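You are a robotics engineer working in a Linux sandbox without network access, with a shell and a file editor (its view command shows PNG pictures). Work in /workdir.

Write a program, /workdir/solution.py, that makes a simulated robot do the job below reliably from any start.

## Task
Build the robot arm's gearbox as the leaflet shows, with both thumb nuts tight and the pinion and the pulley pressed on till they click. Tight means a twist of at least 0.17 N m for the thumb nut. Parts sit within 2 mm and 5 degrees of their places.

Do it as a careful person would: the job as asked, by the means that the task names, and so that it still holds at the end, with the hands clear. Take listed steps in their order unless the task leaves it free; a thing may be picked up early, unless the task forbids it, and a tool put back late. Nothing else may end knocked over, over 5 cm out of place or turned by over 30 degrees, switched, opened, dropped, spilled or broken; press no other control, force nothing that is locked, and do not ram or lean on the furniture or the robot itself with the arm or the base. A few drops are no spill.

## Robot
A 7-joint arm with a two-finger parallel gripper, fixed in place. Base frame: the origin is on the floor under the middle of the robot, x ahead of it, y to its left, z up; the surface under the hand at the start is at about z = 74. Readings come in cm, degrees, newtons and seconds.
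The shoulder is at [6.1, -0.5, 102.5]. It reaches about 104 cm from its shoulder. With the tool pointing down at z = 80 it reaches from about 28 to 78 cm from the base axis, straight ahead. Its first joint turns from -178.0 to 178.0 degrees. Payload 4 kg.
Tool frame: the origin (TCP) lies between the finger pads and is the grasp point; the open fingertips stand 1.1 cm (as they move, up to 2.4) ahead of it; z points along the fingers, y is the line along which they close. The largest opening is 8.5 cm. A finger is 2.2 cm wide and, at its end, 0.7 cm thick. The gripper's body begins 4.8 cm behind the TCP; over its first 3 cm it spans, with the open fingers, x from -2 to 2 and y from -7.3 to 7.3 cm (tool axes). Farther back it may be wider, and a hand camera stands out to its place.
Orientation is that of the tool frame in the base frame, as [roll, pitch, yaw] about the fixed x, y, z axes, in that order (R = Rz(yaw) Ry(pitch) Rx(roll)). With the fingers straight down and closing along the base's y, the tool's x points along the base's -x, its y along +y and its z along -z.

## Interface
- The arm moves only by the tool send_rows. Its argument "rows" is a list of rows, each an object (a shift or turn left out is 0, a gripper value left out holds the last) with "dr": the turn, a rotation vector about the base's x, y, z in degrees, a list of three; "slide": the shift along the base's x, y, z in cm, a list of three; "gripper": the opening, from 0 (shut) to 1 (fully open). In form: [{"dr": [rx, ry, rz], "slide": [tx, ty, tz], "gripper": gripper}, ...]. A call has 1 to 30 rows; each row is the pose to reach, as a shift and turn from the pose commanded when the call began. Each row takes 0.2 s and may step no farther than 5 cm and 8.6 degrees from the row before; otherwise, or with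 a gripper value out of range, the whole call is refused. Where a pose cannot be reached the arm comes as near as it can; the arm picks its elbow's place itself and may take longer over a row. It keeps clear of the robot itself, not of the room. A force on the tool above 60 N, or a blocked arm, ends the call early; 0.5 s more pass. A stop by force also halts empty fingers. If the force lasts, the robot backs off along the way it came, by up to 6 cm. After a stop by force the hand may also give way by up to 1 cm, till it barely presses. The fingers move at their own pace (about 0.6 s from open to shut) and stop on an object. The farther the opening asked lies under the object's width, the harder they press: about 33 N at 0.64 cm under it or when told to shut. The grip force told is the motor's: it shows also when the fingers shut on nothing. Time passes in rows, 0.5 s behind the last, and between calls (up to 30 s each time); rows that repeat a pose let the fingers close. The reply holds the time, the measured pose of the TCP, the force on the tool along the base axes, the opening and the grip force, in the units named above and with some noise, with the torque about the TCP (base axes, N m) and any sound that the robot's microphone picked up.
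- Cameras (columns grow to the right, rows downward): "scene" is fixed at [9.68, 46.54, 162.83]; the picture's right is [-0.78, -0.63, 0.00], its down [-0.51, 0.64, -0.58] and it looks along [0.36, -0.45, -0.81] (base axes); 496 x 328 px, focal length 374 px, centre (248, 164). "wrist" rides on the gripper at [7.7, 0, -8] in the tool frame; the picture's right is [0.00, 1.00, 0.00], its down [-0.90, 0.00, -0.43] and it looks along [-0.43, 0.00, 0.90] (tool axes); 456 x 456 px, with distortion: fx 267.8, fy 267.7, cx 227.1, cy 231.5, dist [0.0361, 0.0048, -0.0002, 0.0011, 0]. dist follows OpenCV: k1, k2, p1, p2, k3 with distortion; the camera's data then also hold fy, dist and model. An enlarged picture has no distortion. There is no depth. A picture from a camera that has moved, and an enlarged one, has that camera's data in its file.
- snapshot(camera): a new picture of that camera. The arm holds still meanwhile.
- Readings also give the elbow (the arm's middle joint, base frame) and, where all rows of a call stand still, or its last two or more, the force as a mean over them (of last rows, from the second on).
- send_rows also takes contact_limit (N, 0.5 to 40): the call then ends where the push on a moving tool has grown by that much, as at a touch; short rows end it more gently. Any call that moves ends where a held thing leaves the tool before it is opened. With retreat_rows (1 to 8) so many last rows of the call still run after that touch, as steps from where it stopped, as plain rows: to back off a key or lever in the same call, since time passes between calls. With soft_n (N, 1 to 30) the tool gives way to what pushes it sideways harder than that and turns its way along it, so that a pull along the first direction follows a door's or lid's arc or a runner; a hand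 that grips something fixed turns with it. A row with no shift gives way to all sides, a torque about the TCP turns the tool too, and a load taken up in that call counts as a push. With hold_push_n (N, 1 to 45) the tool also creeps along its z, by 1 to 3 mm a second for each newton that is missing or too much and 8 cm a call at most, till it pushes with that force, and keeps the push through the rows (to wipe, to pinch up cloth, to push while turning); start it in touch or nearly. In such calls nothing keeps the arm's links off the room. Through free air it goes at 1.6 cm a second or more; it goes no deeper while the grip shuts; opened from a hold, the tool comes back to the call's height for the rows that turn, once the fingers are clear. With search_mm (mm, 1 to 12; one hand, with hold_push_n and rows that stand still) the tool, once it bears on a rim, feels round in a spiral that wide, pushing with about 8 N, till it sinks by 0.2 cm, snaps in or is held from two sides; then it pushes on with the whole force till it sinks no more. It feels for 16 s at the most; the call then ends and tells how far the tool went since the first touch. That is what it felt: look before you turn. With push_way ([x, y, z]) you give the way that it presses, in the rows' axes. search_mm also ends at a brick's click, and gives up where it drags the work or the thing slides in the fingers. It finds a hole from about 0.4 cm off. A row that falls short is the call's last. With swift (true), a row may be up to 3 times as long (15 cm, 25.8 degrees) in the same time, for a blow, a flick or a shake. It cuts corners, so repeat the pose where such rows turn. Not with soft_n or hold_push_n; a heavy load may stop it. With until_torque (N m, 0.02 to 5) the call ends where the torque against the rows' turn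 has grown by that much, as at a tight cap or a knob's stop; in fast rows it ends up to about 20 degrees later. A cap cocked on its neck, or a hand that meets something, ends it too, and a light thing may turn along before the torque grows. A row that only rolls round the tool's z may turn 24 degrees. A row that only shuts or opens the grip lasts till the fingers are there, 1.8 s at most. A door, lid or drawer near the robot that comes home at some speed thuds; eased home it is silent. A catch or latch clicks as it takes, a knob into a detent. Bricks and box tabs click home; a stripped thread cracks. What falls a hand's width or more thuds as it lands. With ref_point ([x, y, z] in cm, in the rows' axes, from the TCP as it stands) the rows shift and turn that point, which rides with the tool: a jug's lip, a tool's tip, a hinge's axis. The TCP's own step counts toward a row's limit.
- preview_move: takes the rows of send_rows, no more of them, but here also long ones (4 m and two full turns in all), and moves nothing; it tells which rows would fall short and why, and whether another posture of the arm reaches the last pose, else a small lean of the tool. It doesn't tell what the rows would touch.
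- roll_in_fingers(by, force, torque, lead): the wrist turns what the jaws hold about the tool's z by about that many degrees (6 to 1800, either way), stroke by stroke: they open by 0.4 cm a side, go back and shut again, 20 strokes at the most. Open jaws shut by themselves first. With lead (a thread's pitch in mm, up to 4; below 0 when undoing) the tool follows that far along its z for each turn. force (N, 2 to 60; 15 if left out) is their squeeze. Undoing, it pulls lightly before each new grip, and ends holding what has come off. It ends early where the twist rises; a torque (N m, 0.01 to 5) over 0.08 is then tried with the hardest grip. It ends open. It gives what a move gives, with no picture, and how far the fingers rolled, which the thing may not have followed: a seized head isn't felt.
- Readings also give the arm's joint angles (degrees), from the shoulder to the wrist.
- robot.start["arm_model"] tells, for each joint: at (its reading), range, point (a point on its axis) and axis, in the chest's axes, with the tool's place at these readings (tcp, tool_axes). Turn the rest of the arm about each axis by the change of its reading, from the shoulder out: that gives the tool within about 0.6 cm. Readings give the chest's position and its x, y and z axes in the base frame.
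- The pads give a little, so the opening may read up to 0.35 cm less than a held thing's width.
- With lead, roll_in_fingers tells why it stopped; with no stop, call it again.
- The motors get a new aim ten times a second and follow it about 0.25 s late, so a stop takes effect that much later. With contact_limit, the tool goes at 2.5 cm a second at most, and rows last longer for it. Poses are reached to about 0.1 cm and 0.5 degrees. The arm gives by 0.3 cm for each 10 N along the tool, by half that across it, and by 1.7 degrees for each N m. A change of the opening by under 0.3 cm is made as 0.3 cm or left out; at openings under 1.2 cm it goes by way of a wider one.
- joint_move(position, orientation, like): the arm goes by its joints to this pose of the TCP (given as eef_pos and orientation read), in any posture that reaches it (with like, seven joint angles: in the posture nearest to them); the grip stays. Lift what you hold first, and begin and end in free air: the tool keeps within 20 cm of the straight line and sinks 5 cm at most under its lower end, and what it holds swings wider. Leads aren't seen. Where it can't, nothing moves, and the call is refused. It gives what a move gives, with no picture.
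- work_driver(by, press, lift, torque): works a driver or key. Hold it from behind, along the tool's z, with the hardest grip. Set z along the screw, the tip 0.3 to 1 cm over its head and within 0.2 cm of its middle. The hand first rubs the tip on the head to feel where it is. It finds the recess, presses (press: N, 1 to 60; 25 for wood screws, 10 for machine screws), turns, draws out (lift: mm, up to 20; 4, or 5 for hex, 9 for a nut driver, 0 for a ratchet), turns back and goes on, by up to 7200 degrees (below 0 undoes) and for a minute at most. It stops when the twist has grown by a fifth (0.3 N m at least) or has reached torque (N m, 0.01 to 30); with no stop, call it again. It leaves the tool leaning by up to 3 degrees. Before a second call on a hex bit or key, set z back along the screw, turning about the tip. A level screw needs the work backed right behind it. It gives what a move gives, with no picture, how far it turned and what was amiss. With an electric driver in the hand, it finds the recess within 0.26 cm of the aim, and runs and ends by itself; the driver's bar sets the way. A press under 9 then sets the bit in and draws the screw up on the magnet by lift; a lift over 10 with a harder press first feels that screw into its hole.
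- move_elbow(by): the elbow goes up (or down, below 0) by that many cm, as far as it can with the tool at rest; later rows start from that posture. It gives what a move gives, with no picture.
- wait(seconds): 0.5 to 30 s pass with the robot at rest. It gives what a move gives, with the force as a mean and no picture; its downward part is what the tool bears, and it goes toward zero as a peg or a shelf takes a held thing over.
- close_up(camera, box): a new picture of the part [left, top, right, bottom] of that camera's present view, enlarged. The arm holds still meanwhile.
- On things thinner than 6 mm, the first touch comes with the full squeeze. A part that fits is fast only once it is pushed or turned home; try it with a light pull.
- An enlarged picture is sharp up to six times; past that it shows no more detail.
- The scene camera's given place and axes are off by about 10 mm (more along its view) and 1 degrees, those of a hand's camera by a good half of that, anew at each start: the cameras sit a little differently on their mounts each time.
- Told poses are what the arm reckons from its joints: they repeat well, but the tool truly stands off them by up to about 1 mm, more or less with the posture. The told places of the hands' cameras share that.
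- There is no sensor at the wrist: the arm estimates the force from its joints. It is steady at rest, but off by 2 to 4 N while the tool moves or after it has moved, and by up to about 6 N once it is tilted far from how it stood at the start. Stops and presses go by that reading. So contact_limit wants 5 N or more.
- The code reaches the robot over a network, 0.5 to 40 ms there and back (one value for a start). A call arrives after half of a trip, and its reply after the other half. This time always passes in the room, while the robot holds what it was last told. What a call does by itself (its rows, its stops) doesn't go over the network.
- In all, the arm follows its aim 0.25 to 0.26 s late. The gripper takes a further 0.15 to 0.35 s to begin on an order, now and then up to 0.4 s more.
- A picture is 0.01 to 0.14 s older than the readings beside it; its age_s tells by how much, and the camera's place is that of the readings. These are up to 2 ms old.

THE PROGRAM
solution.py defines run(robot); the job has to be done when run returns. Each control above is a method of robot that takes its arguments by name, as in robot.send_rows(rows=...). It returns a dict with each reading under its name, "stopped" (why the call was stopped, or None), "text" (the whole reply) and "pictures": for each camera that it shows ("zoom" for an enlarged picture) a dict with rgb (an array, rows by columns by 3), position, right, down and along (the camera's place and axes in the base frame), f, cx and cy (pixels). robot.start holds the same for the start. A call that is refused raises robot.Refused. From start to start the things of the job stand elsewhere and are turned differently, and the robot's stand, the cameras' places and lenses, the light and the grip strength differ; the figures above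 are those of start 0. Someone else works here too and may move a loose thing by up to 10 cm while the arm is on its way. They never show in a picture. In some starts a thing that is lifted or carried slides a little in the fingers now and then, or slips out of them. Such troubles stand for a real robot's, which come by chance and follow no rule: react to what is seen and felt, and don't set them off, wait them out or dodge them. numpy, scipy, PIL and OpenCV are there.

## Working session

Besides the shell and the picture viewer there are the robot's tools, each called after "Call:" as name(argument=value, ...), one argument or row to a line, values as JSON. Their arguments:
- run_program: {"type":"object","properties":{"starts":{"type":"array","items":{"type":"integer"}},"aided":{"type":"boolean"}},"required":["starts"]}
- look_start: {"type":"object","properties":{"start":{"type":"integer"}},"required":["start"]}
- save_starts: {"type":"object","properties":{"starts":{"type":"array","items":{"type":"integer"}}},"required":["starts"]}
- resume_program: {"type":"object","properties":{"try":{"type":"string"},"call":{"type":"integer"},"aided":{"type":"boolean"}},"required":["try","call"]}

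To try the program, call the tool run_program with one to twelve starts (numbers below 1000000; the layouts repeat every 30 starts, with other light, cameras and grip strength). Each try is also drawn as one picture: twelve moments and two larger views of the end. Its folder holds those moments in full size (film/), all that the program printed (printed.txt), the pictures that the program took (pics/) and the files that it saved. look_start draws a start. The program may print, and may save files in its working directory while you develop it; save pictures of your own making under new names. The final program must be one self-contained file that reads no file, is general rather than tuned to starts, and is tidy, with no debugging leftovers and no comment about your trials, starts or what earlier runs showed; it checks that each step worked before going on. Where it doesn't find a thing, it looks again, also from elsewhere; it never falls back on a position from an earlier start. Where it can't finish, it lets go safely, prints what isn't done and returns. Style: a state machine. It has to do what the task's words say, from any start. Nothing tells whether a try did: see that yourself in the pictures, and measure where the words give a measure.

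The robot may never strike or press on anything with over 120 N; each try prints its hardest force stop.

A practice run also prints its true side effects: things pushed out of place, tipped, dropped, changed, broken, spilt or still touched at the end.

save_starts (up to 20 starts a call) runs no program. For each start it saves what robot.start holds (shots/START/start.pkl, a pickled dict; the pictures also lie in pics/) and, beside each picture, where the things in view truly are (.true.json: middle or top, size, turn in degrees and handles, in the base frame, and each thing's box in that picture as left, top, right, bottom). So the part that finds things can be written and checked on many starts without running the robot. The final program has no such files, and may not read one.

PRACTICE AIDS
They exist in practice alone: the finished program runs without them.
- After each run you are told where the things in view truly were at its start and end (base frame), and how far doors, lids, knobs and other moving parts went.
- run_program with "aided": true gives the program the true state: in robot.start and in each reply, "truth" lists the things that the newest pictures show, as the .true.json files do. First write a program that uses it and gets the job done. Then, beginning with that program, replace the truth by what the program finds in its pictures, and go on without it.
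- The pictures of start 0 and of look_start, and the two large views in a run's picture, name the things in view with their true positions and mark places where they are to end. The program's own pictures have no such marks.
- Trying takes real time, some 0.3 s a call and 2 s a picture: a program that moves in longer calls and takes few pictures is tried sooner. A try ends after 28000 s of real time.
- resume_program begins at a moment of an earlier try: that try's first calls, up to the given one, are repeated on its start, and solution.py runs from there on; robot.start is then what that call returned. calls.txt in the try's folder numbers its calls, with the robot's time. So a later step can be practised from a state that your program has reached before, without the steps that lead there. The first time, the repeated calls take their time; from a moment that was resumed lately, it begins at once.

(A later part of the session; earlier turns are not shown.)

Call:
run_program(
  starts=[2,9,12,27],
  aided=true,
)

```text
start 2: the program ran to its end; ended at 1159 s after 643 calls; force stops 0; side effects: none; picture: runs/039_start2/film.png
truly, at the start (base frame, cm): gearbox frame middle [43.4, 35.0, 80.0], turned 172.0 degrees; steel axle middle [48.4, 15.4, 77.3], turned -79.0 degrees; steel axle middle [49.3, 11.1, 77.3], turned -79.0 degrees; steel axle middle [50.2, 6.8, 77.3], turned -79.0 degrees; double gear middle [73.1, 38.5, 75.1], turned 7.0 degrees; double gear middle [51.9, 54.3, 75.1], turned -137.0 degrees; output gear middle [45.9, 24.1, 76.0], turned 59.0 degrees; short spacer middle [37.0, 25.0, 74.6], turned 87.0 degrees; long spacer middle [30.7, 11.3, 75.2], turned 55.0 degrees; pillar middle [63.3, 20.7, 75.8], turned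 -13.0 degrees; pillar middle [59.6, 27.6, 75.8], turned 85.0 degrees; gearbox bridge middle [65.3, 35.8, 74.5], turned -89.0 degrees; ball bearing middle [41.2, 49.7, 74.5], turned -25.0 degrees; motor pinion middle [55.8, 63.3, 74.7], turned 25.0 degrees; thumb nut middle [63.3, 4.8, 74.7], turned -57.0 degrees; thumb nut middle [58.8, 5.8, 74.7], turned 64.0 degrees
truly, at the end (base frame, cm): gearbox frame middle [43.4, 35.0, 80.0], turned 172.0 degrees; steel axle middle [48.4, 15.4, 77.3], turned -79.0 degrees; steel axle middle [49.3, 11.1, 77.3], turned -79.0 degrees; steel axle middle [50.2, 6.8, 77.3], turned -79.0 degrees; double gear middle [73.1, 38.5, 75.1], turned 7.0 degrees; double gear middle [51.9, 54.3, 75.1], turned -137.0 degrees; output gear middle [45.9, 24.1, 76.0], turned 59.0 degrees; short spacer middle [60.7, -7.7, 74.6], turned 132.0 degrees; short spacer middle [57.4, -18.6, 74.6], turned -113.0 degrees; long spacer middle [68.9, -13.4, 75.2], turned 61.0 degrees; pillar middle [56.5, 22.5, 75.8], turned -9.0 degrees; pillar middle [59.0, 15.1, 75.8], turned -20.0 degrees; gearbox bridge middle [65.3, 35.8, 74.5], turned -89.0 degrees; ball bearing middle [66.4, -22.0, 74.5], turned 26.0 degrees; motor pinion middle [68.8, 13.3, 74.7], turned -133.0 degrees; thumb nut middle [64.2, 4.0, 74.7], turned -59.0 degrees
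spacer on axle 2: sabotage
spacer on axle 2: the fingers missed the short spacer
spacer on axle 3: sabotage
spacer on axle 3: stopped in row 9: the held thing left the tool; the commanded pose is now the measured one
pillar 1: sabotage
thumb nut 1: stopped in row 19: the held thing left the tool; the commanded pose is now the measured one
spacer on axle 1: sabotage
pinion: sabotage
pinion: the fingers could not get round the pinion
bearing: sabotage
Not done: pinion, axle 1, axle 2, axle 3, gear on axle 1, spacer on axle 2, spacer on axle 3, gear on axle 2, spacer on axle 1, output gear, pillar 1, pillar 2, bridge, thumb nut 1, thumb nut 2, bearing, pulley

start 9: the program ran to its end; ended at 1330 s after 775 calls; force stops 0; side effects: none; picture: runs/039_start9/film.png
truly, at the start (base frame, cm): gearbox frame middle [52.5, 13.0, 80.0], turned -90.0 degrees; steel axle middle [49.2, -6.2, 77.3], turned -94.0 degrees; steel axle middle [48.9, -10.6, 77.3], turned -94.0 degrees; steel axle middle [48.6, -15.0, 77.3], turned -94.0 degrees; double gear middle [51.3, 32.5, 75.1], turned 86.0 degrees; double gear middle [39.3, 11.2, 75.1], turned 119.0 degrees; output gear middle [63.4, 46.2, 76.0], turned -144.0 degrees; short spacer middle [37.3, -9.5, 74.6], turned 145.0 degrees; short spacer middle [44.7, 4.8, 74.6], turned 74.0 degrees; long spacer middle [60.6, -0.2, 75.2], turned 166.0 degrees; pillar middle [66.1, -1.1, 75.8], turned 20.0 degrees; pillar middle [73.4, 6.8, 75.8], turned -1.0 degrees; gearbox bridge middle [64.2, 14.5, 74.5], turned -92.0 degrees; ball bearing middle [66.5, 39.0, 74.5], turned -4.0 degrees; motor pinion middle [47.8, 41.3, 74.7], turned -39.0 degrees; thumb nut middle [77.9, -11.8, 74.7], turned 168.0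 degrees
truly, at the end (base frame, cm): gearbox frame middle [52.5, 13.0, 80.0], turned -90.0 degrees; steel axle middle [49.2, -6.2, 77.3], turned -94.0 degrees; steel axle middle [48.9, -10.6, 77.3], turned -94.0 degrees; steel axle middle [48.6, -15.0, 77.3], turned -94.0 degrees; double gear middle [51.3, 32.5, 75.1], turned 86.0 degrees; double gear middle [33.3, 15.8, 75.1], turned 119.0 degrees; output gear middle [63.4, 46.2, 76.0], turned -144.0 degrees; long spacer middle [36.8, 45.7, 75.2], turned -137.0 degrees; pillar middle [69.9, -4.5, 75.8], turned 176.0 degrees; pillar middle [61.1, -3.8, 75.8], turned -147.0 degrees; gearbox bridge middle [64.2, 14.5, 74.5], turned -92.0 degrees; ball bearing middle [55.1, 41.2, 74.5], turned 29.0 degrees; motor pinion middle [60.0, -11.3, 74.7], turned -119.0 degrees; thumb nut middle [77.9, -11.8, 74.7], turned 168.0 degrees; thumb nut middle [60.4, 34.0, 74.7], turned -36.0 degrees; belt pulley middle [66.6, 30.0, 74.7], turned -88.0 degrees
spacer on axle 2: sabotage
spacer on axle 2: the fingers could not get round the short spacer
spacer on axle 2: the fingers could not get round the short spacer
spacer on axle 2: the fingers could not get round the short spacer
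spacer on axle 2: the short spacer is nowhere to be seen
spacer on axle 3: sabotage
pillar 1: sabotage
pillar 1: the fingers could not get round the pillar
pillar 1: the fingers could not get round the pillar
thumb nut 1: sabotage
spacer on axle 1: sabotage
pinion: stopped in row 23: the held thing left the tool; the commanded pose is now the measured one
bearing: sabotage
bearing: the bearing did not come up
Not done: pinion, axle 1, axle 2, axle 3, gear on axle 1, spacer on axle 2, spacer on axle 3, gear on axle 2, spacer on axle 1, output gear, pillar 1, pillar 2, bridge, thumb nut 1, thumb nut 2, bearing, pulley

start 12: the program ran to its end; ended at 1753 s after 1080 calls; force stops 0; side effects: none; picture: runs/039_start12/film.png
truly, at the start (base frame, cm): gearbox frame middle [55.1, 5.2, 80.0], turned 176.0 degrees; steel axle middle [49.3, -11.1, 77.3], turned -76.0 degrees; steel axle middle [50.4, -15.4, 77.3], turned -76.0 degrees; steel axle middle [51.5, -19.7, 77.3], turned -76.0 degrees; double gear middle [49.1, 37.1, 75.1], turned -49.0 degrees; double gear middle [49.4, 15.4, 75.1], turned -1.0 degrees; output gear middle [73.1, 6.5, 76.0], turned -165.0 degrees; short spacer middle [42.3, -20.1, 74.6], turned -153.0 degrees; short spacer middle [64.4, -13.4, 74.6], turned -72.0 degrees; long spacer middle [64.8, -3.4, 75.2], turned 170.0 degrees; pillar middle [70.9, -3.3, 75.8], turned 108.0 degrees; pillar middle [65.0, -23.3, 75.8], turned 54.0 degrees; gearbox bridge middle [69.1, 18.0, 74.5], turned 0.0 degrees; ball bearing middle [76.6, 32.9, 74.5], turned 3.0 degrees; motor pinion middle [55.3, 23.4, 74.7], turned -36.0 degrees; thumb nut middle [64.0, -18.4, 74.7], turned -136.0 degrees
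truly, at the end (base frame, cm): gearbox frame middle [55.1, 5.2, 80.0], turned 176.0 degrees; steel axle middle [49.3, -11.1, 77.3], turned -76.0 degrees; steel axle middle [50.4, -15.4, 77.3], turned -76.0 degrees; steel axle middle [51.5, -19.7, 77.3], turned -76.0 degrees; double gear middle [49.1, 37.1, 75.1], turned -49.0 degrees; double gear middle [49.4, 15.4, 75.1], turned -1.0 degrees; output gear middle [73.1, 6.5, 76.0], turned -165.0 degrees; short spacer middle [82.0, 25.2, 74.7], turned -89.0 degrees; pillar middle [60.7, -7.6, 75.8], turned 27.0 degrees; pillar middle [65.0, -23.3, 75.8], turned 54.0 degrees; gearbox bridge middle [69.1, 18.0, 74.5], turned 0.0 degrees; ball bearing middle [69.6, -8.9, 74.5], turned -69.0 degrees; motor pinion middle [52.7, 29.2, 74.7], turned -113.0 degrees; thumb nut middle [60.4, 34.0, 74.7], turned -63.0 degrees; thumb nut middle [58.3, -32.4, 74.7], turned -35.0 degrees; belt pulley middle [61.7, 26.3, 74.7], turned 157.0 degrees
spacer on axle 2: sabotage
spacer on axle 2: the fingers could not get round the short spacer
spacer on axle 2: the fingers could not get round the short spacer
spacer on axle 2: the fingers could not get round the short spacer
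spacer on axle 2: the fingers could not get round the short spacer
spacer on axle 2: the fingers could not get round the short spacer
spacer on axle 3: sabotage
pillar 1: sabotage
pillar 1: the fingers could not get round the pillar
thumb nut 1: sabotage
thumb nut 1: stopped in row 4: the held thing left the tool; the commanded pose is now the measured one
spacer on axle 1: sabotage
spacer on axle 1: the fingers could not get round the short spacer
spacer on axle 1: the short spacer is nowhere to be seen
pinion: sabotage
pinion: the fingers could not get round the pinion
bearing: sabotage
Not done: pinion, axle 1, axle 2, axle 3, gear on axle 1, spacer on axle 2, spacer on axle 3, gear on axle 2, spacer on axle 1, output gear, pillar 1, pillar 2, bridge, thumb nut 1, thumb nut 2, bearing, pulley

start 27: the program ran to its end; ended at 737 s after 442 calls; force stops 0; side effects: none; picture: runs/039_start27/film.png
truly, at the start (base frame, cm): gearbox frame middle [57.5, 3.0, 80.0], turned -90.0 degrees; steel axle middle [52.6, -13.5, 77.3], turned -89.0 degrees; steel axle middle [52.7, -17.9, 77.3], turned -89.0 degrees; steel axle middle [52.7, -22.3, 77.3], turned -89.0 degrees; double gear middle [46.5, 7.6, 75.1], turned -99.0 degrees; double gear middle [53.7, 30.5, 75.1], turned -91.0 degrees; output gear middle [82.5, 29.3, 76.0], turned 153.0 degrees; short spacer middle [67.3, -13.2, 74.6], turned 55.0 degrees; short spacer middle [64.1, -24.0, 74.6], turned 40.0 degrees; long spacer middle [47.8, -2.6, 75.2], turned -166.0 degrees; pillar middle [72.5, -22.9, 75.8], turned -107.0 degrees; pillar middle [68.6, -1.8, 75.8], turned -14.0 degrees; gearbox bridge middle [75.1, -2.5, 74.5], turned 87.0 degrees; ball bearing middle [71.5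, 19.1, 74.5], turned 35.0 degrees; motor pinion middle [40.4, 13.8, 74.7], turned 80.0 degrees; thumb nut middle [59.3, -26.7, 74.7], turned 31.0 degrees
truly, at the end (base frame, cm): 
spacer on axle 2: sabotage
spacer on axle 2: the fingers missed the short spacer
pillar 1: stopped in row 5: the held thing left the tool; the commanded pose is now the measured one
spacer on axle 1: sabotage
bearing: sabotage
bearing: stopped in row 6: the held thing left the tool; the commanded pose is now the measured one
Not done: pinion, axle 1, axle 2, axle 3, gear on axle 1, spacer on axle 2, spacer on axle 3, gear on axle 2, spacer on axle 1, output gear, pillar 1, pillar 2, bridge, thumb nut 1, thumb nut 2, bearing, pulley
```

```bash
cd /workdir/runs; for s in 2 9 12 27; do echo "=== $s"; grep -E "^\[[0-9]+\] (PUT|PUSHED|RECOVERED|GAVEUP|TROUBLE|shove|laid|EXCEPTION|leaflet)" 039_start$s/log.txt | cut -c1-190; done
```

```text
=== 2
[33] leaflet 118 [77.24 19.6  74.  ] -90.23 30.33 192.55
[81] PUT along ([72.1, 18.0, 74.7], 90, 168.0)
[93] PUSHED ([76.7, 18.5, 74.7], 90, -180.0, 'from foot', np.float64(0.5347654188132518))
[93] TROUBLE sabotage None T [([76.7, 18.5, 74.7], 90), ([72.3, 10.4, 74.6], 0)]
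[114] laid [60.55 -7.66 74.78] 0.08 89.91 lean 0.00 [-0.02  0.01  0.08] True [ -1.   49.8  12.2  84.3 -12.4  47.1   9.7]
[135] TROUBLE the fingers missed the short spacer None T [([66.3, -3.0, 74.7], 90), ([72.3, 10.4, 74.6], 0)]
[162] laid [66.97 -4.27 74.92] 0.31 0.79 lean -36.50 [ 0.01 -0.01 -0.17] False [19.4 66.6 12.2 58.6 25.3 69.1 60.7]
[172] RECOVERED spacer on axle 2 4 T [([66.9, -4.3, 74.6], 0), ([72.3, 10.5, 77.6], 0)]
[177] laid [68.77 13.27 74.57] -0.03 0.06 lean 0.00 [ 0.07 -0.04 -0.03] False [ 16.5  61.   11.3  58.6 -11.3  61.4   6.6]
[194] PUT along ([72.2, 4.3, 74.7], 90, 170.0)
[206] PUSHED ([76.7, 4.4, 74.7], 90, 180.0, 'from foot', np.float64(0.4793410359475753))
[206] TROUBLE sabotage None T [([76.7, 4.4, 74.7], 90)]
[225] TROUBLE stopped in row 9: the held thing left the tool; the commanded pose is now the measured one stopped in row 9: the held thing left the tool; the commanded pose is now the measure
[257] laid [ 68.72 -13.33  75.26] 0.05 1.22 lean -36.50 [ 0.03 -0.02  0.04] True [12.5 70.8 20.4 48.4 16.6 73.5 67.8]
[267] RECOVERED spacer on axle 3 3 T [([68.8, -13.3, 78.2], 180)]
[272] laid [ 68.76 -13.33  75.17] -0.03 0.13 lean 0.00 [ 0.07 -0.03 -0.03] False [ -5.2  61.1  16.7  58.  -16.3  63.    9.1]
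[289] PUT any ([73.7, 19.7, 74.8], 90, 55.0)
[300] PUSHED ([75.9, 19.5, 74.8], 90, 39.0, 'from foot', np.float64(1.3360008134376589))
[300] TROUBLE sabotage None T [([63.3, 20.7, 75.8], 0), ([75.9, 19.5, 74.8], 90)]
[323] laid [58.99 15.18 75.9 ] 0.05 0.22 lean -37.00 [0.03 0.01 0.05] True [  5.7  59.6  19.8  75.  -52.9  75.6 -39.4]
[333] RECOVERED pillar 1 2 T [([63.3, 20.7, 78.8], 0), ([59.0, 15.1, 75.8], 0)]
[338] laid [56.38 22.41 75.78] -0.07 0.29 lean 0.00 [ 0.03  0.03 -0.07] False [ 31.6  49.6  13.8  82.9 -14.   49.3  10.8]
[348] TROUBLE stopped in row 19: the held thing left the tool; the commanded pose is now the measured one stopped in row 19: the held thing left the tool; the commanded pose is now the measu
[372] laid [58.12  0.01 74.79] 0.07 2.13 lean -0.50 [0.02 0.01 0.07] True [ -9.8  49.9 -16.4  87.8  17.6  45.4 -13.7]
[382] RECOVERED thumb nut 1 2 T [([63.4, 4.8, 77.7], 0)]
[387] laid [64.02  4.04 74.68] -0.02 0.05 lean 0.00 [ 0.06 -0.01 -0.02] False [ -4.5  54.9 -16.3  75.   16.9  52.4 -11.7]
[404] PUT any ([72.5, 13.5, 74.7], 90, -127.0)
[416] PUSHED ([76.5, 13.8, 74.7], 90, -90.0, 'from foot', np.float64(0.7156167713569387))
[416] TROUBLE sabotage None T [([63.7, -4.0, 74.6], 0), ([76.5, 13.8, 74.7], 90)]
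[438] laid [ 57.84 -18.82  74.67] -0.03 89.79 lean 24.00 [ 0.06 -0.01 -0.03] True [-41.3  55.6 -14.   79.3 -14.9  52.5 112.5]
[465] laid [ 57.83 -18.8   75.  ] 0.40 0.38 lean -37.00 [ 0.05  0.   -0.16] False [-25.8  81.6  28.3  23.6 -43.5 111.8 -24.1]
[475] RECOVERED spacer on axle 1 3 T [([63.8, -4.0, 77.6], 0), ([57.4, -18.6, 74.6], 0)]
[480] laid [60.6  -7.66 74.58] -0.02 0.13 lean 0.00 [ 0.03  0.   -0.02] True [  5.8  52.1  24.9  83.8 -25.7  49.9  19.6]
[496] laid [52.18 44.48 74.7 ] -0.00 0.36 lean 22.00 [ 0.04  0.01 -0.  ] False [  61.3   64.3   17.5   56.1    6.7   64.3 -102.1]
[513] PUT along ([72.2, 9.9, 74.7], 0, -52.0)
[525] PUSHED ([76.4, 10.1, 74.7], 0, -54.0, 'from foot', np.float64(0.8007358577799337))
[525] TROUBLE sabotage None T [([76.4, 10.1, 74.7], 0)]
[539] shove [75.52 10.64 77.85] 148.14 0 [-4.5  0.   0. ]
[544] TROUBLE the fingers could not get round the pinion None T [([71.8, 10.0, 74.7], 0)]
[565] RECOVERED pinion 2 T [([71.9, 10.0, 77.8], 0)]
[570] laid [68.67 13.29 74.73] 0.03 0.12 lean 0.00 [-0.03 -0.02  0.02] True [12.5 60.7  1.8 58.6 -1.9 60.7  1. ]
[587] PUT along ([73.0, 3.7, 74.5], 0, 3.0)
[598] PUSHED ([76.1, 3.8, 74.5], 0, 6.0, 'from foot', np.float64(1.0749609920670498))
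[598] TROUBLE sabotage None T [([76.1, 3.8, 74.5], 0)]
[625] laid [ 66.28 -21.89  74.49] -0.02 0.37 lean 27.50 [ 0.03  0.   -0.03] False [-44.1  55.1 -24.3  86.9  -4.8  23.   56.9]
[635] RECOVERED bearing 2 T [([66.4, -21.9, 77.5], 0)]
[640] laid [ 66.31 -21.89  74.51] 0.01 0.18 lean 0.00 [0.07 0.   0.01] False [-16.9  60.8   7.5  58.3  -7.4  61.3   4.1]
=== 9
[34] leaflet 85 [77.51 13.13 74.  ] -91.08 30.87 186.80
[80] PUT any ([72.6, 17.7, 74.7], 90, 38.0)
[92] PUSHED ([77.2, 17.4, 74.7], 90, 44.0, 'from foot', np.float64(0.38877768349347996))
[92] TROUBLE sabotage None T [([37.3, -9.5, 74.6], 0), ([77.2, 17.4, 74.7], 90)]
[105] TROUBLE the fingers could not get round the short spacer None T [([37.3, -9.5, 74.6], 0), ([77.2, 17.4, 74.7], 90)]
[114] TROUBLE the fingers could not get round the short spacer None T [([37.3, -9.5, 74.6], 0), ([77.2, 17.4, 74.7], 90)]
[123] TROUBLE the fingers could not get round the short spacer None T [([37.3, -9.5, 74.6], 0), ([77.2, 17.4, 74.7], 90)]
[270] TROUBLE the short spacer is nowhere to be seen None T [([37.3, -9.5, 74.6], 0)]
[271] GAVEUP spacer on axle 2 T [([37.3, -9.5, 74.6], 0)]
[287] PUT along ([73.5, 32.1, 74.7], 90, 180.0)
[299] PUSHED ([77.3, 32.2, 74.7], 90, 179.0, 'from foot', np.float64(0.5654601245845056))
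[299] TROUBLE sabotage None T [([77.3, 32.2, 74.7], 90)]
[321] laid [36.9  45.64 74.74] 0.02 89.23 lean 0.00 [0.05 0.04 0.02] True [60.6 49.5  8.4 84.5 -8.8 46.6  6.8]
[353] laid [36.86 45.64 75.22] 0.01 1.23 lean -36.50 [0.01 0.04 0.01] True [ 70.8  79.5  23.1  26.8  -2.2 105.8  36.2]
[363] RECOVERED spacer on axle 3 3 T [([36.8, 45.6, 78.2], 0)]
[368] laid [36.86 45.62 75.2 ] -0.00 0.02 lean 0.00 [ 0.    0.02 -0.  ] True [ 67.5  50.8  20.9  83.7 -21.5  49.5  16.4]
[386] PUT along ([72.0, 2.3, 74.8], 90, 175.0)
[398] PUSHED ([76.6, 2.7, 74.8], 90, 180.0, 'from foot', np.float64(0.7094407131656416))
[398] TROUBLE sabotage None T [([76.6, 2.7, 74.8], 90), ([73.4, 6.8, 75.8], 0)]
[415] shove [75.77  2.12 78.01] -147.81 0 [-6.06 -3.5   0.  ]
[420] TROUBLE the fingers could not get round the pillar None T [([76.3, 2.2, 74.8], 90), ([73.4, 6.8, 75.8], 0)]
[435] shove [75.47  2.93 78.07] 141.84 0 [-3.9  -2.25  0.  ]
[440] TROUBLE the fingers could not get round the pillar None T [([72.3, 0.0, 74.8], 90), ([73.4, 6.8, 75.8], 0)]
[463] laid [69.98 -4.48 75.73] -0.12 0.07 lean 53.00 [ 0.03 -0.02 -0.13] False [-31.1  80.7 -16.6  37.  -32.2  86.2 120.3]
[473] RECOVERED pillar 1 4 T [([69.9, -4.5, 75.8], 180), ([73.4, 6.8, 78.8], 0)]
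[479] laid [61.03 -3.86 75.79] -0.07 0.12 lean 0.00 [ 0.07 -0.03 -0.07] False [  8.   50.6  21.7  83.2 -21.8  50.5  16.6]
[496] PUT any ([77.9, -11.8, 74.7], 0, 168.0)
[496] TROUBLE sabotage None T [([77.9, -11.8, 74.7], 0)]
[520] laid [60.46 33.92 74.7 ] -0.01 0.58 lean 23.00 [ 0.07 -0.01 -0.01] False [ 20.8  51.1 -18.2  91.3  41.5  19.7 -34.3]
[530] RECOVERED thumb nut 1 2 T [([77.9, -11.8, 74.7], 0)]
[535] laid [60.47 33.89 74.71] 0.01 0.31 lean 0.00 [ 0.09 -0.02  0.01] False [ 25.   62.2 -16.9  57.7  17.   62.2  -8.9]
[552] PUT any ([73.2, 5.8, 74.7], 90, 46.0)
[564] PUSHED ([76.7, 5.8, 74.7], 90, 89.0, 'from foot', np.float64(0.6681087843274521))
[564] TROUBLE sabotage None T [([76.7, 5.8, 74.7], 90), ([77.2, 17.4, 74.7], 90)]
[588] laid [ 54.69 -25.81  74.71] 0.01 89.82 lean 24.00 [ 0.03  0.01 -0.04] True [-48.5  55.2 -11.9  79.8 -17.4  52.4 114.7]
[614] laid [ 54.69 -25.82  74.88] 0.27 0.70 lean -36.50 [ 0.03  0.   -0.12] False [-18.3  80.1  -4.3  25.3  21.6 106.9  28.8]
[624] RECOVERED spacer on axle 1 3 T [([54.6, -25.7, 77.6], 180)]
[629] laid [ 54.66 -25.82  74.58] -0.02 0.09 lean 0.00 [-0.    0.   -0.03] False [-31.1  50.6  -5.3  83.3   5.5  46.4  -4.3]
[640] TROUBLE stopped in row 23: the held thing left the tool; the commanded pose is now the measured one stopped in row 23: the held thing left the tool; the commanded pose is now the measu
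[666] laid [ 59.91 -11.43  74.74] 0.04 0.17 lean -36.50 [0.01 0.   0.03] False [-27.1  81.  -25.5  26.4   4.5 105.  -36.3]
[677] RECOVERED pinion 2 T [([60.1, -11.4, 77.7], 0)]
[682] laid [ 59.99 -11.42  74.73] 0.03 0.02 lean 0.00 [0.08 0.02 0.03] False [-18.   51.  -10.6  83.1  11.4  46.7  -8.5]
[699] PUT any ([73.9, 26.6, 74.5], 0, -90.0)
[710] PUSHED ([76.6, 26.6, 74.5], 0, -89.0, 'from foot', np.float64(1.1547863064398214))
[710] TROUBLE sabotage None T [([76.6, 26.6, 74.5], 0)]
[730] TROUBLE the bearing did not come up stopped in row 3: the held thing left the tool; the commanded pose is now the measured one T [([76.7, 27.9, 74.5], 0)]
[756] laid [55.21 41.05 74.55] 0.04 0.30 lean 40.00 [ 0.09 -0.09  0.04] False [ 20.5  71.7  -3.5  47.  -35.2  78.3 120.7]
[767] RECOVERED bearing 3 T [([55.1, 41.0, 77.4], 0)]
[772] laid [55.18 41.1  74.52] 0.01 0.11 lean 0.00 [ 0.05 -0.04  0.01] False [ 48.   61.3  19.4  58.9 -19.   62.5  10.5]
=== 12
[33] leaflet 78 [81.54  9.46 74.  ] -88.41 30.36 140.74
[81] PUT any ([77.5, -5.8, 74.7], 90, -48.0)
[93] PUSHED ([81.3, -6.0, 74.7], 90, -94.0, 'from foot', np.float64(0.6682872481472582))
[93] TROUBLE sabotage None T [([42.3, -20.1, 74.6], 0), ([81.3, -6.0, 74.7], 90)]
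[109] shove [80.56 -5.3  77.8 ] -44.54 46 [-2.5  0.   0. ]
[114] TROUBLE the fingers could not get round the short spacer None T [([42.3, -20.1, 74.6], 0), ([81.7, -6.0, 74.7], 90)]
[126] TROUBLE the fingers could not get round the short spacer None T [([42.3, -20.1, 74.6], 0), ([81.7, -6.0, 74.7], 90)]
[136] TROUBLE the fingers could not get round the short spacer None T [([42.3, -20.1, 74.6], 0), ([81.7, -6.0, 74.7], 90)]
[284] TROUBLE the fingers could not get round the short spacer None T [([42.3, -20.1, 74.6], 0), ([81.7, -6.0, 74.7], 90)]
[431] TROUBLE the fingers could not get round the short spacer None T [([42.3, -20.1, 74.6], 0), ([81.7, -6.0, 74.7], 90)]
[432] GAVEUP spacer on axle 2 T [([42.3, -20.1, 74.6], 0), ([81.7, -6.0, 74.7], 90)]
[449] PUT along ([76.8, 26.5, 74.7], 90, -3.0)
[461] PUSHED ([80.5, 26.9, 74.7], 90, 2.0, 'from foot', np.float64(0.558169199796953))
[461] TROUBLE sabotage None T [([80.5, 26.9, 74.7], 90)]
[482] laid [36.82 45.65 74.65] -0.05 89.73 lean 0.00 [-0.03  0.05 -0.05] True [60.8 49.5  8.8 84.4 -9.2 46.9  7.1]
[508] laid [36.82 45.66 75.22] 0.02 0.58 lean -36.50 [-0.04  0.06  0.02] True [ 72.7  80.1  33.1  27.1 -11.1 106.   38.7]
[519] RECOVERED spacer on axle 3 3 T [([36.8, 45.8, 78.3], 0)]
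[524] laid [36.89 45.6  75.18] -0.02 0.13 lean 0.00 [ 0.04  0.   -0.02] True [ 64.9  50.3  16.4  83.8 -17.2  48.4  13.3]
[541] PUT along ([77.7, -3.8, 74.8], 90, 9.0)
[551] PUSHED ([81.2, -4.3, 74.8], 90, 161.0, 'from foot', np.float64(0.7210278325609777))
[551] TROUBLE sabotage None T [([81.2, -4.3, 74.8], 90), ([65.0, -23.3, 75.8], 0)]
[566] shove [80.61 -4.39 78.23] 6.70 36 [-3.9  -2.25  0.  ]
[571] TROUBLE the fingers could not get round the pillar None T [([81.1, -4.9, 74.8], 90), ([65.0, -23.3, 75.8], 0)]
[593] laid [60.55 -7.66 74.74] -0.11 89.86 lean 0.00 [-0.01 -0.01 -0.11] False [-17.6  50.8 -16.8  84.   17.5  47.7 -13.1]
[618] laid [60.56 -7.7  75.87] 0.01 0.82 lean 53.00 [ 0.   -0.06 -0.  ] True [-36.6  68.6  -5.6  66.6 -42.4  77.7 137.4]
[629] RECOVERED pillar 1 4 T [([60.5, -7.7, 78.8], 180), ([65.0, -23.3, 75.8], 0)]
[634] laid [60.63 -7.64 75.79] -0.06 0.12 lean 0.00 [ 0.07  0.02 -0.07] False [-5.5 49.1  4.5 82.9 -4.6 48.4  3.4]
[651] PUT any ([76.7, 23.5, 74.9], 45, -137.0)
[663] PUSHED ([80.6, 23.2, 74.7], 0, -136.0, 'from foot', np.float64(0.5605625763842804))
[663] TROUBLE sabotage None T [([80.6, 23.2, 74.7], 0), ([58.3, -32.4, 74.7], 0)]
[686] TROUBLE stopped in row 4: the held thing left the tool; the commanded pose is now the measured one stopped in row 4: the held thing left the tool; the commanded pose is now the measure
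[711] laid [60.39 33.91 74.74] 0.03 0.04 lean 34.00 [ 0.02 -0.01  0.03] True [  9.4  53.6 -15.2  91.9 -46.2  21.6  96.9]
[722] RECOVERED thumb nut 1 3 T [([60.4, 34.0, 77.7], 0)]
[727] laid [60.39 33.91 74.66] -0.04 0.08 lean 0.00 [ 0.01 -0.   -0.05] False [ 37.4  60.9  13.2  58.7 -13.   61.9   7.3]
[745] PUT any ([76.3, 25.7, 74.7], 90, -110.0)
[757] PUSHED ([80.5, 25.3, 74.7], 90, -97.0, 'from foot', np.float64(0.6022763685977907))
[757] TROUBLE sabotage None T [([80.5, 25.3, 74.7], 90)]
[773] shove [79.58 25.6  77.77] -21.24 46 [-2.5  0.   0. ]
[778] TROUBLE the fingers could not get round the short spacer None T [([81.1, 25.1, 74.7], 90), ([82.1, -7.0, 74.7], 90)]
[920] TROUBLE the short spacer is nowhere to be seen None T [([81.1, 25.1, 74.7], 90), ([82.1, -7.0, 74.7], 90)]
[921] GAVEUP spacer on axle 1 T [([81.1, 25.1, 74.7], 90), ([82.1, -7.0, 74.7], 90)]
[937] PUT any ([78.3, 24.8, 74.7], 0, -88.0)
[946] PUSHED ([80.3, 24.8, 74.7], 0, -88.0, 'from foot', np.float64(0.8152687613772855))
[946] TROUBLE sabotage None T [([80.3, 24.8, 74.7], 0)]
[962] shove [79.88 24.41 78.01] 48.49 36 [-7.  0.  0.]
[967] TROUBLE the fingers could not get round the pinion None T [([73.3, 24.8, 74.7], 0)]
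[989] RECOVERED pinion 2 T [([73.2, 24.8, 77.6], 0)]
[994] laid [52.77 29.14 74.76] 0.06 0.26 lean 0.00 [ 0.02 -0.01  0.06] False [34.8 50.   5.1 83.9 -5.4 46.2  4.4]
[1008] laid [48.92 47.58 74.49] -0.02 0.49 lean 15.50 [ 0.01  0.02 -0.02] True [48.5 51.6  1.3 82.1 -2.3 31.   2.1]
[1026] PUT along ([77.6, -8.0, 74.5], 0, -94.0)
[1037] PUSHED ([80.9, -8.4, 74.5], 0, -100.0, 'from foot', np.float64(1.1328658064069668))
[1037] TROUBLE sabotage None T [([80.9, -8.4, 74.5], 0)]
[1061] laid [69.46 -8.95 74.51] 0.00 0.08 lean 34.00 [-0.01 -0.04  0.  ] True [-31.   53.8 -16.2  91.7 -44.1  21.1  95.3]
[1072] RECOVERED bearing 2 T [([69.4, -8.9, 77.5], 0)]
[1077] laid [69.55 -8.89 74.51] -0.00 0.37 lean 0.00 [0.06 0.01 0.  ] False [ -2.7  60.6  12.8  59.3 -12.8  61.    7. ]
=== 27
[33] leaflet 91 [81.71 -0.84 74.  ] -89.02 30.28 147.85
[81] PUT along ([77.4, -15.3, 74.7], 90, 2.0)
[93] PUSHED ([81.4, -15.5, 74.7], 90, -179.0, 'from foot', np.float64(0.5572667111491012))
[93] TROUBLE sabotage None T [([81.4, -15.5, 74.7], 90), ([64.1, -24.0, 74.6], 0)]
[113] laid [ 48.27 -35.31  74.8 ] 0.09 89.05 lean 0.00 [0.03 0.03 0.09] True [-48.9  50.8 -15.5  83.9  16.1  47.5 -12.1]
[132] TROUBLE the fingers missed the short spacer None T [([54.7, -40.2, 74.7], 90), ([64.1, -24.0, 74.6], 0)]
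[159] laid [ 55.09 -41.16  74.92] 0.30 1.48 lean -36.50 [-0.03 -0.02 -0.11] False [-21.   70.4   4.6  48.3  31.4  75.7  61. ]
[169] RECOVERED spacer on axle 2 4 T [([55.1, -41.2, 74.6], 180), ([64.1, -24.0, 77.6], 0)]
[174] laid [ 63.44 -20.88  74.61] 0.00 0.04 lean 0.00 [ 0.02 -0.01  0.  ] False [-21.5  56.9  -2.9  67.8   3.   55.3  -1.5]
[184] RECOVERED spacer on axle 3 0 T [([47.8, -2.5, 78.3], 0, [5.5, -9.7, 4.2])]
[189] laid [46.02 -2.77 75.19] -0.01 0.29 lean 0.00 [ 0.01  0.02 -0.01] True [-14.3  38.3 -14.3 114.8  18.3  28.9  23. ]
[199] TROUBLE stopped in row 5: the held thing left the tool; the commanded pose is now the measured one stopped in row 5: the held thing left the tool; the commanded pose is now the measure
[220] laid [ 65.74 -12.74  75.89] -0.05 6.89 lean 53.00 [-0.02 -0.06 -0.05] False [-40.4  75.9 -13.5  48.9 -35.2  81.8 125.9]
[243] RECOVERED pillar 1 2 T [([72.5, -22.9, 75.8], 0), ([65.7, -12.9, 78.9], 180)]
[248] laid [ 65.74 -12.72  75.86] 0.00 0.49 lean 0.00 [-0.03 -0.05  0.01] True [-11.4  55.5   1.8  67.6  -2.1  56.8   1.7]
[258] RECOVERED thumb nut 1 0 T [([59.3, -26.7, 74.7], 0), ([65.8, 7.7, 77.7], 0, [-4.6, 8.3, 3.6])]
[263] laid [63.46 20.85 74.7 ] -0.00 0.10 lean 0.00 [ 0.03 -0.01 -0.  ] False [17.8 56.9 -4.2 67.5  4.1 55.6 -2.4]
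[280] PUT along ([76.7, -16.0, 74.7], 90, 7.0)
[292] PUSHED ([81.4, -16.4, 74.7], 90, 1.0, 'from foot', np.float64(0.5726941836131374))
[292] TROUBLE sabotage None T [([81.4, -16.4, 74.7], 90)]
[312] laid [ 45.67 -38.26  74.76] 0.06 89.49 lean 0.00 [-0.   -0.05  0.06] True [-51.5  50.4 -13.   83.9  13.6  47.1 -10.3]
[335] laid [ 45.67 -38.24  74.9 ] 0.30 0.62 lean -36.50 [ 0.   -0.03 -0.12] False [-29.   79.9  23.8  26.6  -3.  105.4  36.1]
[345] RECOVERED spacer on axle 1 3 T [([55.1, -41.2, 74.6], 180), ([45.7, -38.4, 77.6], 180)]
[350] laid [ 45.69 -38.28  74.6 ] 0.00 0.22 lean 0.00 [ 0.03 -0.07  0.  ] True [-31.9  51.3  21.5  84.3 -22.3  48.5  17. ]
[360] RECOVERED pinion 0 T [([40.4, 13.8, 77.7], 0)]
[365] laid [39.98 15.06 74.65] -0.05 0.12 lean 0.00 [ 0.07  0.02 -0.05] False [ 24.6  35.9   1.  120.8  -1.4  23.3   1.8]
[382] PUT any ([78.4, -16.6, 74.5], 0, 49.0)
[393] PUSHED ([80.8, -16.5, 74.5], 0, 50.0, 'from foot', np.float64(1.1726650859467223))
[393] TROUBLE sabotage None T [([80.8, -16.5, 74.5], 0)]
[413] TROUBLE stopped in row 6: the held thing left the tool; the commanded pose is now the measured one stopped in row 6: the held thing left the tool; the commanded pose is now the measure
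[434] RECOVERED bearing 2 T [([67.5, -3.9, 77.5], 180, [7.0, 10.0, 3.4])]
[439] laid [ 43.68 -13.67  74.55] 0.04 0.33 lean 0.00 [-0.01  0.01  0.04] True [-15.3  37.6   6.9 115.4  -9.3  27.5   9. ]
```

```bash
cd /workdir/runs; sed -n '/^\[114\] laid/,/^\[162\] laid/p' 039_start2/log.txt | cut -c1-330; echo; sed -n '/^\[113\] laid/,/^\[159\] laid/p' 039_start27/log.txt | cut -c1-330; echo; grep -A1 -E "^\[13[2-5]\]" 039_start2/replies.txt | cut -c1-330;  grep -A1 -E "^\[1(29|3[0-2])\]" 039_start27/replies.txt | cut -c1-330
```

```text
[114] laid [60.55 -7.66 74.78] 0.08 89.91 lean 0.00 [-0.02  0.01  0.08] True [ -1.   49.8  12.2  84.3 -12.4  47.1   9.7]
[116] -- search spacer on axle 2
[119] identify [ 74.04 -32.46  75.  ] [('pillar', 0.18), ('bearing', 0.08)]
[120] identify [60.86 -7.65 75.  ] [('short spacer', 0.21), ('bearing', 0.15)]
[121] identify [ 46.5  -31.04  75.  ] [('bearing', 0.08), ('thumb nut', 0.02)]
[127] ELBOW [  7.9  43.6  36.   77.1 -26.1  67.6 -67.4]
[128]       [ -2.6  40.8  16.   76.5 -11.6  64.3 -77.9] [ 0.04 -0.    0.03] None
[129] fallen short spacer [60.83 -7.68 75.  ] [(0, np.float64(-0.0), 0.44), (90, np.float64(-0.0), 1.0), (90, np.float64(-0.0), 0.88)]
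[129] exam [60.81 -7.72 74.69] 89.97 1.00 T [([60.8, -7.8, 74.7], 90), ([72.3, 10.4, 74.6], 0)]
[129] -- fetch spacer on axle 2
[129] -- pick spacer on axle 2
[132] ELBOW [-59.6  93.3 -83.   64.7  36.3  75.3  88.5]
[133]       [-41.   68.6 -16.3  66.  -33.   74.7 131.2] [-0.    0.01 -0.03] None
[133] grasp Grasp(cost=np.float64(-0.060431734875391774), station=(array([60.58, -9.43, 76.49]), 82.40999680465761, 53), width=1.4, opening=2.8) laying (np.float64(-37.0), np.float64(0.24740845811616272)) [-41.   68.6 -16.3  66.  -33.   74.7 131.2]
[135] TROUBLE the fingers missed the short spacer None T [([66.3, -3.0, 74.7], 90), ([72.3, 10.4, 74.6], 0)]
[135] -- recover spacer on axle 2
[137] -- search spacer on axle 2
[138] ELBOW [ 16.1  16.7  33.6  81.3 -11.7  68.7   9.9]
[139]       [ 16.   16.7  33.6  81.3 -11.7  68.7  10. ] [-0.07 -0.02  0.  ] None
[141] identify [ 74.19 -32.53  75.  ] [('pillar', 0.18), ('bearing', 0.09)]
[142] identify [66.36 -2.96 75.  ] [('short spacer', 0.2), ('bearing', 0.13)]
[143] identify [ 46.85 -31.02  75.  ] [('bearing', 0.07), ('thumb nut', 0.04)]
[146] ELBOW [ 13.6  51.8  44.5  63.8 -34.3  76.5 -66.2]
[147]       [  3.1  47.7  19.5  63.1 -14.9  71.4 -77.6] [ 0.01 -0.03  0.02] None
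[151] fallen short spacer [66.34 -2.96 75.  ] [(0, np.float64(-0.0), 0.42), (90, np.float64(0.0), 0.94), (90, np.float64(0.0), 0.83)]
[151] exam [66.32 -3.01 74.72] 89.94 0.94 T [([66.3, -3.0, 74.7], 90), ([72.3, 10.4, 74.6], 0)]
[151] -- fetch spacer on axle 2
[151] -- pick spacer on axle 2
[153] ELBOW [-46.2  76.4 -45.2  63.5  -7.9  62.7 109.4]
[154]       [-31.4  68.3  -7.5  64.2 -45.7  73.2 130.4] [-0.04 -0.18  0.01] None
[154] grasp Grasp(cost=np.float64(-0.08945098301233767), station=(array([65.98, -4.7 , 76.52]), 78.72893130673094, 53), width=1.4, opening=2.8) laying (np.float64(-37.0), np.float64(0.2479164253779635)) [-31.4  68.3  -7.5  64.2 -45.7  73.2 130.4]
[157] grip 1.40 [-0.16 -0.04  2.92] 0.65
[158] -- set_down spacer on axle 2
[159] ELBOW [29.3 68.1 37.7 59.2  0.5 68.  76.1]
[160]       [19.1 64.5 11.9 58.4 25.1 71.  62.3] [-0.01 -0.01  0.01] None
[162] laid [66.97 -4.27 74.92] 0.31 0.79 lean -36.50 [ 0.01 -0.01 -0.17] False [19.4 66.6 12.2 58.6 25.3 69.1 60.7]

[113] laid [ 48.27 -35.31  74.8 ] 0.09 89.05 lean 0.00 [0.03 0.03 0.09] True [-48.9  50.8 -15.5  83.9  16.1  47.5 -12.1]
[115] -- search spacer on axle 2
[118] identify [ 48.39 -35.31  75.  ] [('short spacer', 0.25), ('bearing', 0.21)]
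[119] identify [ 24.75 -55.18  75.  ] [('bearing', 0.18), ('thumb nut', 0.16)]
[125] ELBOW [-57.4  46.7 -40.7  75.7  30.9  68.6  65. ]
[126]       [-44.   41.1 -13.5  76.4  10.1  63.6  79.6] [-0.03  0.02 -0.03] None
[127] fallen short spacer [ 48.4 -35.3  75. ] [(0, np.float64(0.0), 0.45), (90, np.float64(-0.0), 0.94), (90, np.float64(-0.0), 0.82)]
[127] exam [ 48.35 -35.36  74.69] 89.86 0.94 T [([48.4, -35.4, 74.7], 90), ([64.1, -24.0, 74.6], 0)]
[127] -- fetch spacer on axle 2
[127] -- pick spacer on axle 2
[129] ELBOW [-81.9  72.7 -36.5  67.1 -14.7  68.4 119.9]
[130]       [-67.   66.9  -3.   67.3 -44.6  79.  137.7] [ 0.05 -0.02 -0.03] None
[130] grasp Grasp(cost=np.float64(-0.06110191101572893), station=(array([ 47.23, -36.68,  76.5 ]), 49.90771056929427, 53), width=1.4, opening=2.8) laying (np.float64(-37.0), np.float64(0.24967916778866336)) [-67.   66.9  -3.   67.3 -44.6  79.  137.7]
[132] TROUBLE the fingers missed the short spacer None T [([54.7, -40.2, 74.7], 90), ([64.1, -24.0, 74.6], 0)]
[132] -- recover spacer on axle 2
[134] -- search spacer on axle 2
[135] ELBOW [ -3.8  19.6  52.5  81.5 -19.9  71.   16.6]
[136]       [-10.6  17.7  41.5  81.3 -15.   69.7  12.7] [ 0.02 -0.    0.02] None
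[138] identify [ 54.71 -40.13  75.  ] [('short spacer', 0.24), ('bearing', 0.17)]
[139] identify [ 24.84 -55.19  75.  ] [('thumb nut', 0.2), ('bearing', 0.18)]
[140] ELBOW [-29.1  58.2  32.6  43.6 -27.4  83.5  11.3]
[141]       [-31.2  57.6  26.1  43.3 -21.9  82.6   9.1] [ 0.03  0.   -0.03] None
[143] ELBOW [-26.5  55.   41.5  55.  -33.7  80.1 -69.5]
[144]       [-37.8  51.4  11.6  54.1  -9.6  75.3 -81.8] [-0.01 -0.05  0.01] None
[148] fallen short spacer [ 54.71 -40.12  75.  ] [(0, np.float64(0.0), 0.44), (90, np.float64(0.0), 0.96), (90, np.float64(0.0), 0.83)]
[148] exam [ 54.68 -40.19  74.73] 89.72 0.96 T [([54.7, -40.2, 74.7], 90), ([64.1, -24.0, 74.6], 0)]
[148] -- fetch spacer on axle 2
[148] -- pick spacer on axle 2
[150] ELBOW [-81.9  79.4 -49.9  58.4  -2.8  63.3 103.9]
[151]       [-66.6  70.   -7.1  59.4 -46.8  73.4 126.6] [ 0.03  0.01 -0.03] None
[151] grasp Grasp(cost=np.float64(-0.10359028655536529), station=(array([ 53.35, -41.3 ,  76.54]), 39.76551443378088, 53), width=1.4, opening=2.8) laying (np.float64(-36.5), np.float64(0.2479809830260334)) [-66.6  70.   -7.1  59.4 -46.8  73.4 126.6]
[154] grip 1.39 [-0.05  0.04  2.92] 0.71
[155] -- set_down spacer on axle 2
[156] ELBOW [-10.1  71.5  36.8  49.1   0.9  73.4  76.2]
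[157]       [-21.1  68.5   4.4  48.3  31.4  77.3  62. ] [-0.02  0.    0.  ] None
[159] laid [ 55.09 -41.16  74.92] 0.30 1.48 lean -36.50 [-0.03 -0.02 -0.11] False [-21.   70.4   4.6  48.3  31.4  75.7  61. ]

[132] send_rows {'rows': (14, {'slide': [0.09, 0.66, -5.48], 'dr': [17.87, -23.41, 88.34], 'gripper': 0.33})}
    clock: 210.7 | eef_pos: [60.59, -9.4, 78.49] | orientation: [-179.8, -53.0, 82.5] | force: [0.9, -1.7, -1.6] | moment: [0.59, -0.47, -0.02] | width: 2.84 | finger_force: 0.1 | joint angles: [-59.6, 93.3, -83.0, 64.7, 36.3, 75.3, 88.5] | joints allow a turn about the tool's z of: [310.0, -100.0]
[133] move_elbow {'by': 30}
    clock: 214.0 | eef_pos: [60.58, -9.41, 78.53] | orientation: [-179.8, -52.9, 82.3] | force: [1.8, -1.7, -1.1] | moment: [0.6, -0.27, 0.04] | width: 2.84 | finger_force: 0.1 | joint angles: [-41.0, 68.6, -16.3, 66.0, -33.0, 74.7, 131.2] | out of reach, approached as far as the arm can: row 1
[134] send_rows {'rows': (6, {'slide': [-0.0, -0.01, -2.07], 'dr': [-0.0, -0.04, -0.07]}), 'contact_limit': 10}
    clock: 215.7 | eef_pos: [60.63, -9.43, 76.51] | orientation: [-179.8, -52.9, 82.3] | force: [1.7, -0.3, -1.4] | moment: [0.53, -0.35, 0.17] | width: 2.84 | finger_force: 0.0 | joint angles: [-41.0, 70.8, -16.4, 65.2, -32.7, 73.7, 132.1] | joints allow a turn about the tool's z of: [320.0, -90.0]
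[135] send_rows {'rows': (1, {'gripper': 0.0})}
    clock: 217.0 | eef_pos: [60.63, -9.43, 76.51] | orientation: [-179.8, -52.9, 82.3] | force: [1.8, -0.4, -1.4] | mean force: [1.79, -0.38, -1.33] | moment: [0.54, -0.34, 0.19] | width: 0.0 | finger_force: 44.5 | joint angles: [-41.0, 70.8, -16.4, 65.2, -32.7, 73.7, 132.1] | joints allow a turn about the tool's z of: [320.0, -
[129] send_rows {'rows': (9, {'slide': [-3.09, -3.73, -10.95], 'dr': [40.71, -34.04, -0.28], 'gripper': 0.33})}
    clock: 196.9 | eef_pos: [47.19, -36.7, 78.6] | orientation: [180.0, -53.2, 49.6] | force: [-1.2, -1.7, -2.5] | moment: [0.36, -0.52, 0.28] | width: 2.79 | finger_force: 0.1 | joint angles: [-81.9, 72.7, -36.5, 67.1, -14.7, 68.4, 119.9] | joints allow a turn about the tool's z of: [320.0, -100.0]
[130] move_elbow {'by': 30}
    clock: 198.8 | eef_pos: [47.27, -36.71, 78.57] | orientation: [-179.9, -53.1, 50.0] | force: [-0.3, -1.1, -2.0] | moment: [0.18, -0.51, 0.26] | width: 2.79 | finger_force: 0.1 | joint angles: [-67.0, 66.9, -3.0, 67.3, -44.6, 79.0, 137.7] | out of reach, approached as far as the arm can: row 1
[131] send_rows {'rows': (6, {'slide': [0.01, 0.01, -2.1], 'dr': [-0.05, 0.04, 0.09]}), 'contact_limit': 10}
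    clock: 200.5 | eef_pos: [47.21, -36.69, 76.49] | orientation: [-179.9, -53.1, 50.1] | force: [-0.3, -0.5, -1.3] | moment: [0.06, -0.44, 0.34] | width: 2.79 | finger_force: 0.0 | joint angles: [-67.2, 69.1, -3.3, 66.8, -44.5, 77.8, 138.9] | joints allow a turn about the tool's z of: [320.0, -90.0]
[132] send_rows {'rows': (1, {'gripper': 0.0})}
    clock: 201.8 | eef_pos: [47.21, -36.69, 76.48] | orientation: [-179.9, -53.1, 50.0] | force: [-0.4, -0.4, -1.2] | mean force: [-0.31, -0.48, -1.15] | moment: [0.03, -0.44, 0.34] | width: 0.0 | finger_force: 33.8 | joint angles: [-67.2, 69.1, -3.3, 66.8, -44.5, 77.8, 138.9] | joints allow a turn about the tool's z of: [320.0,
```

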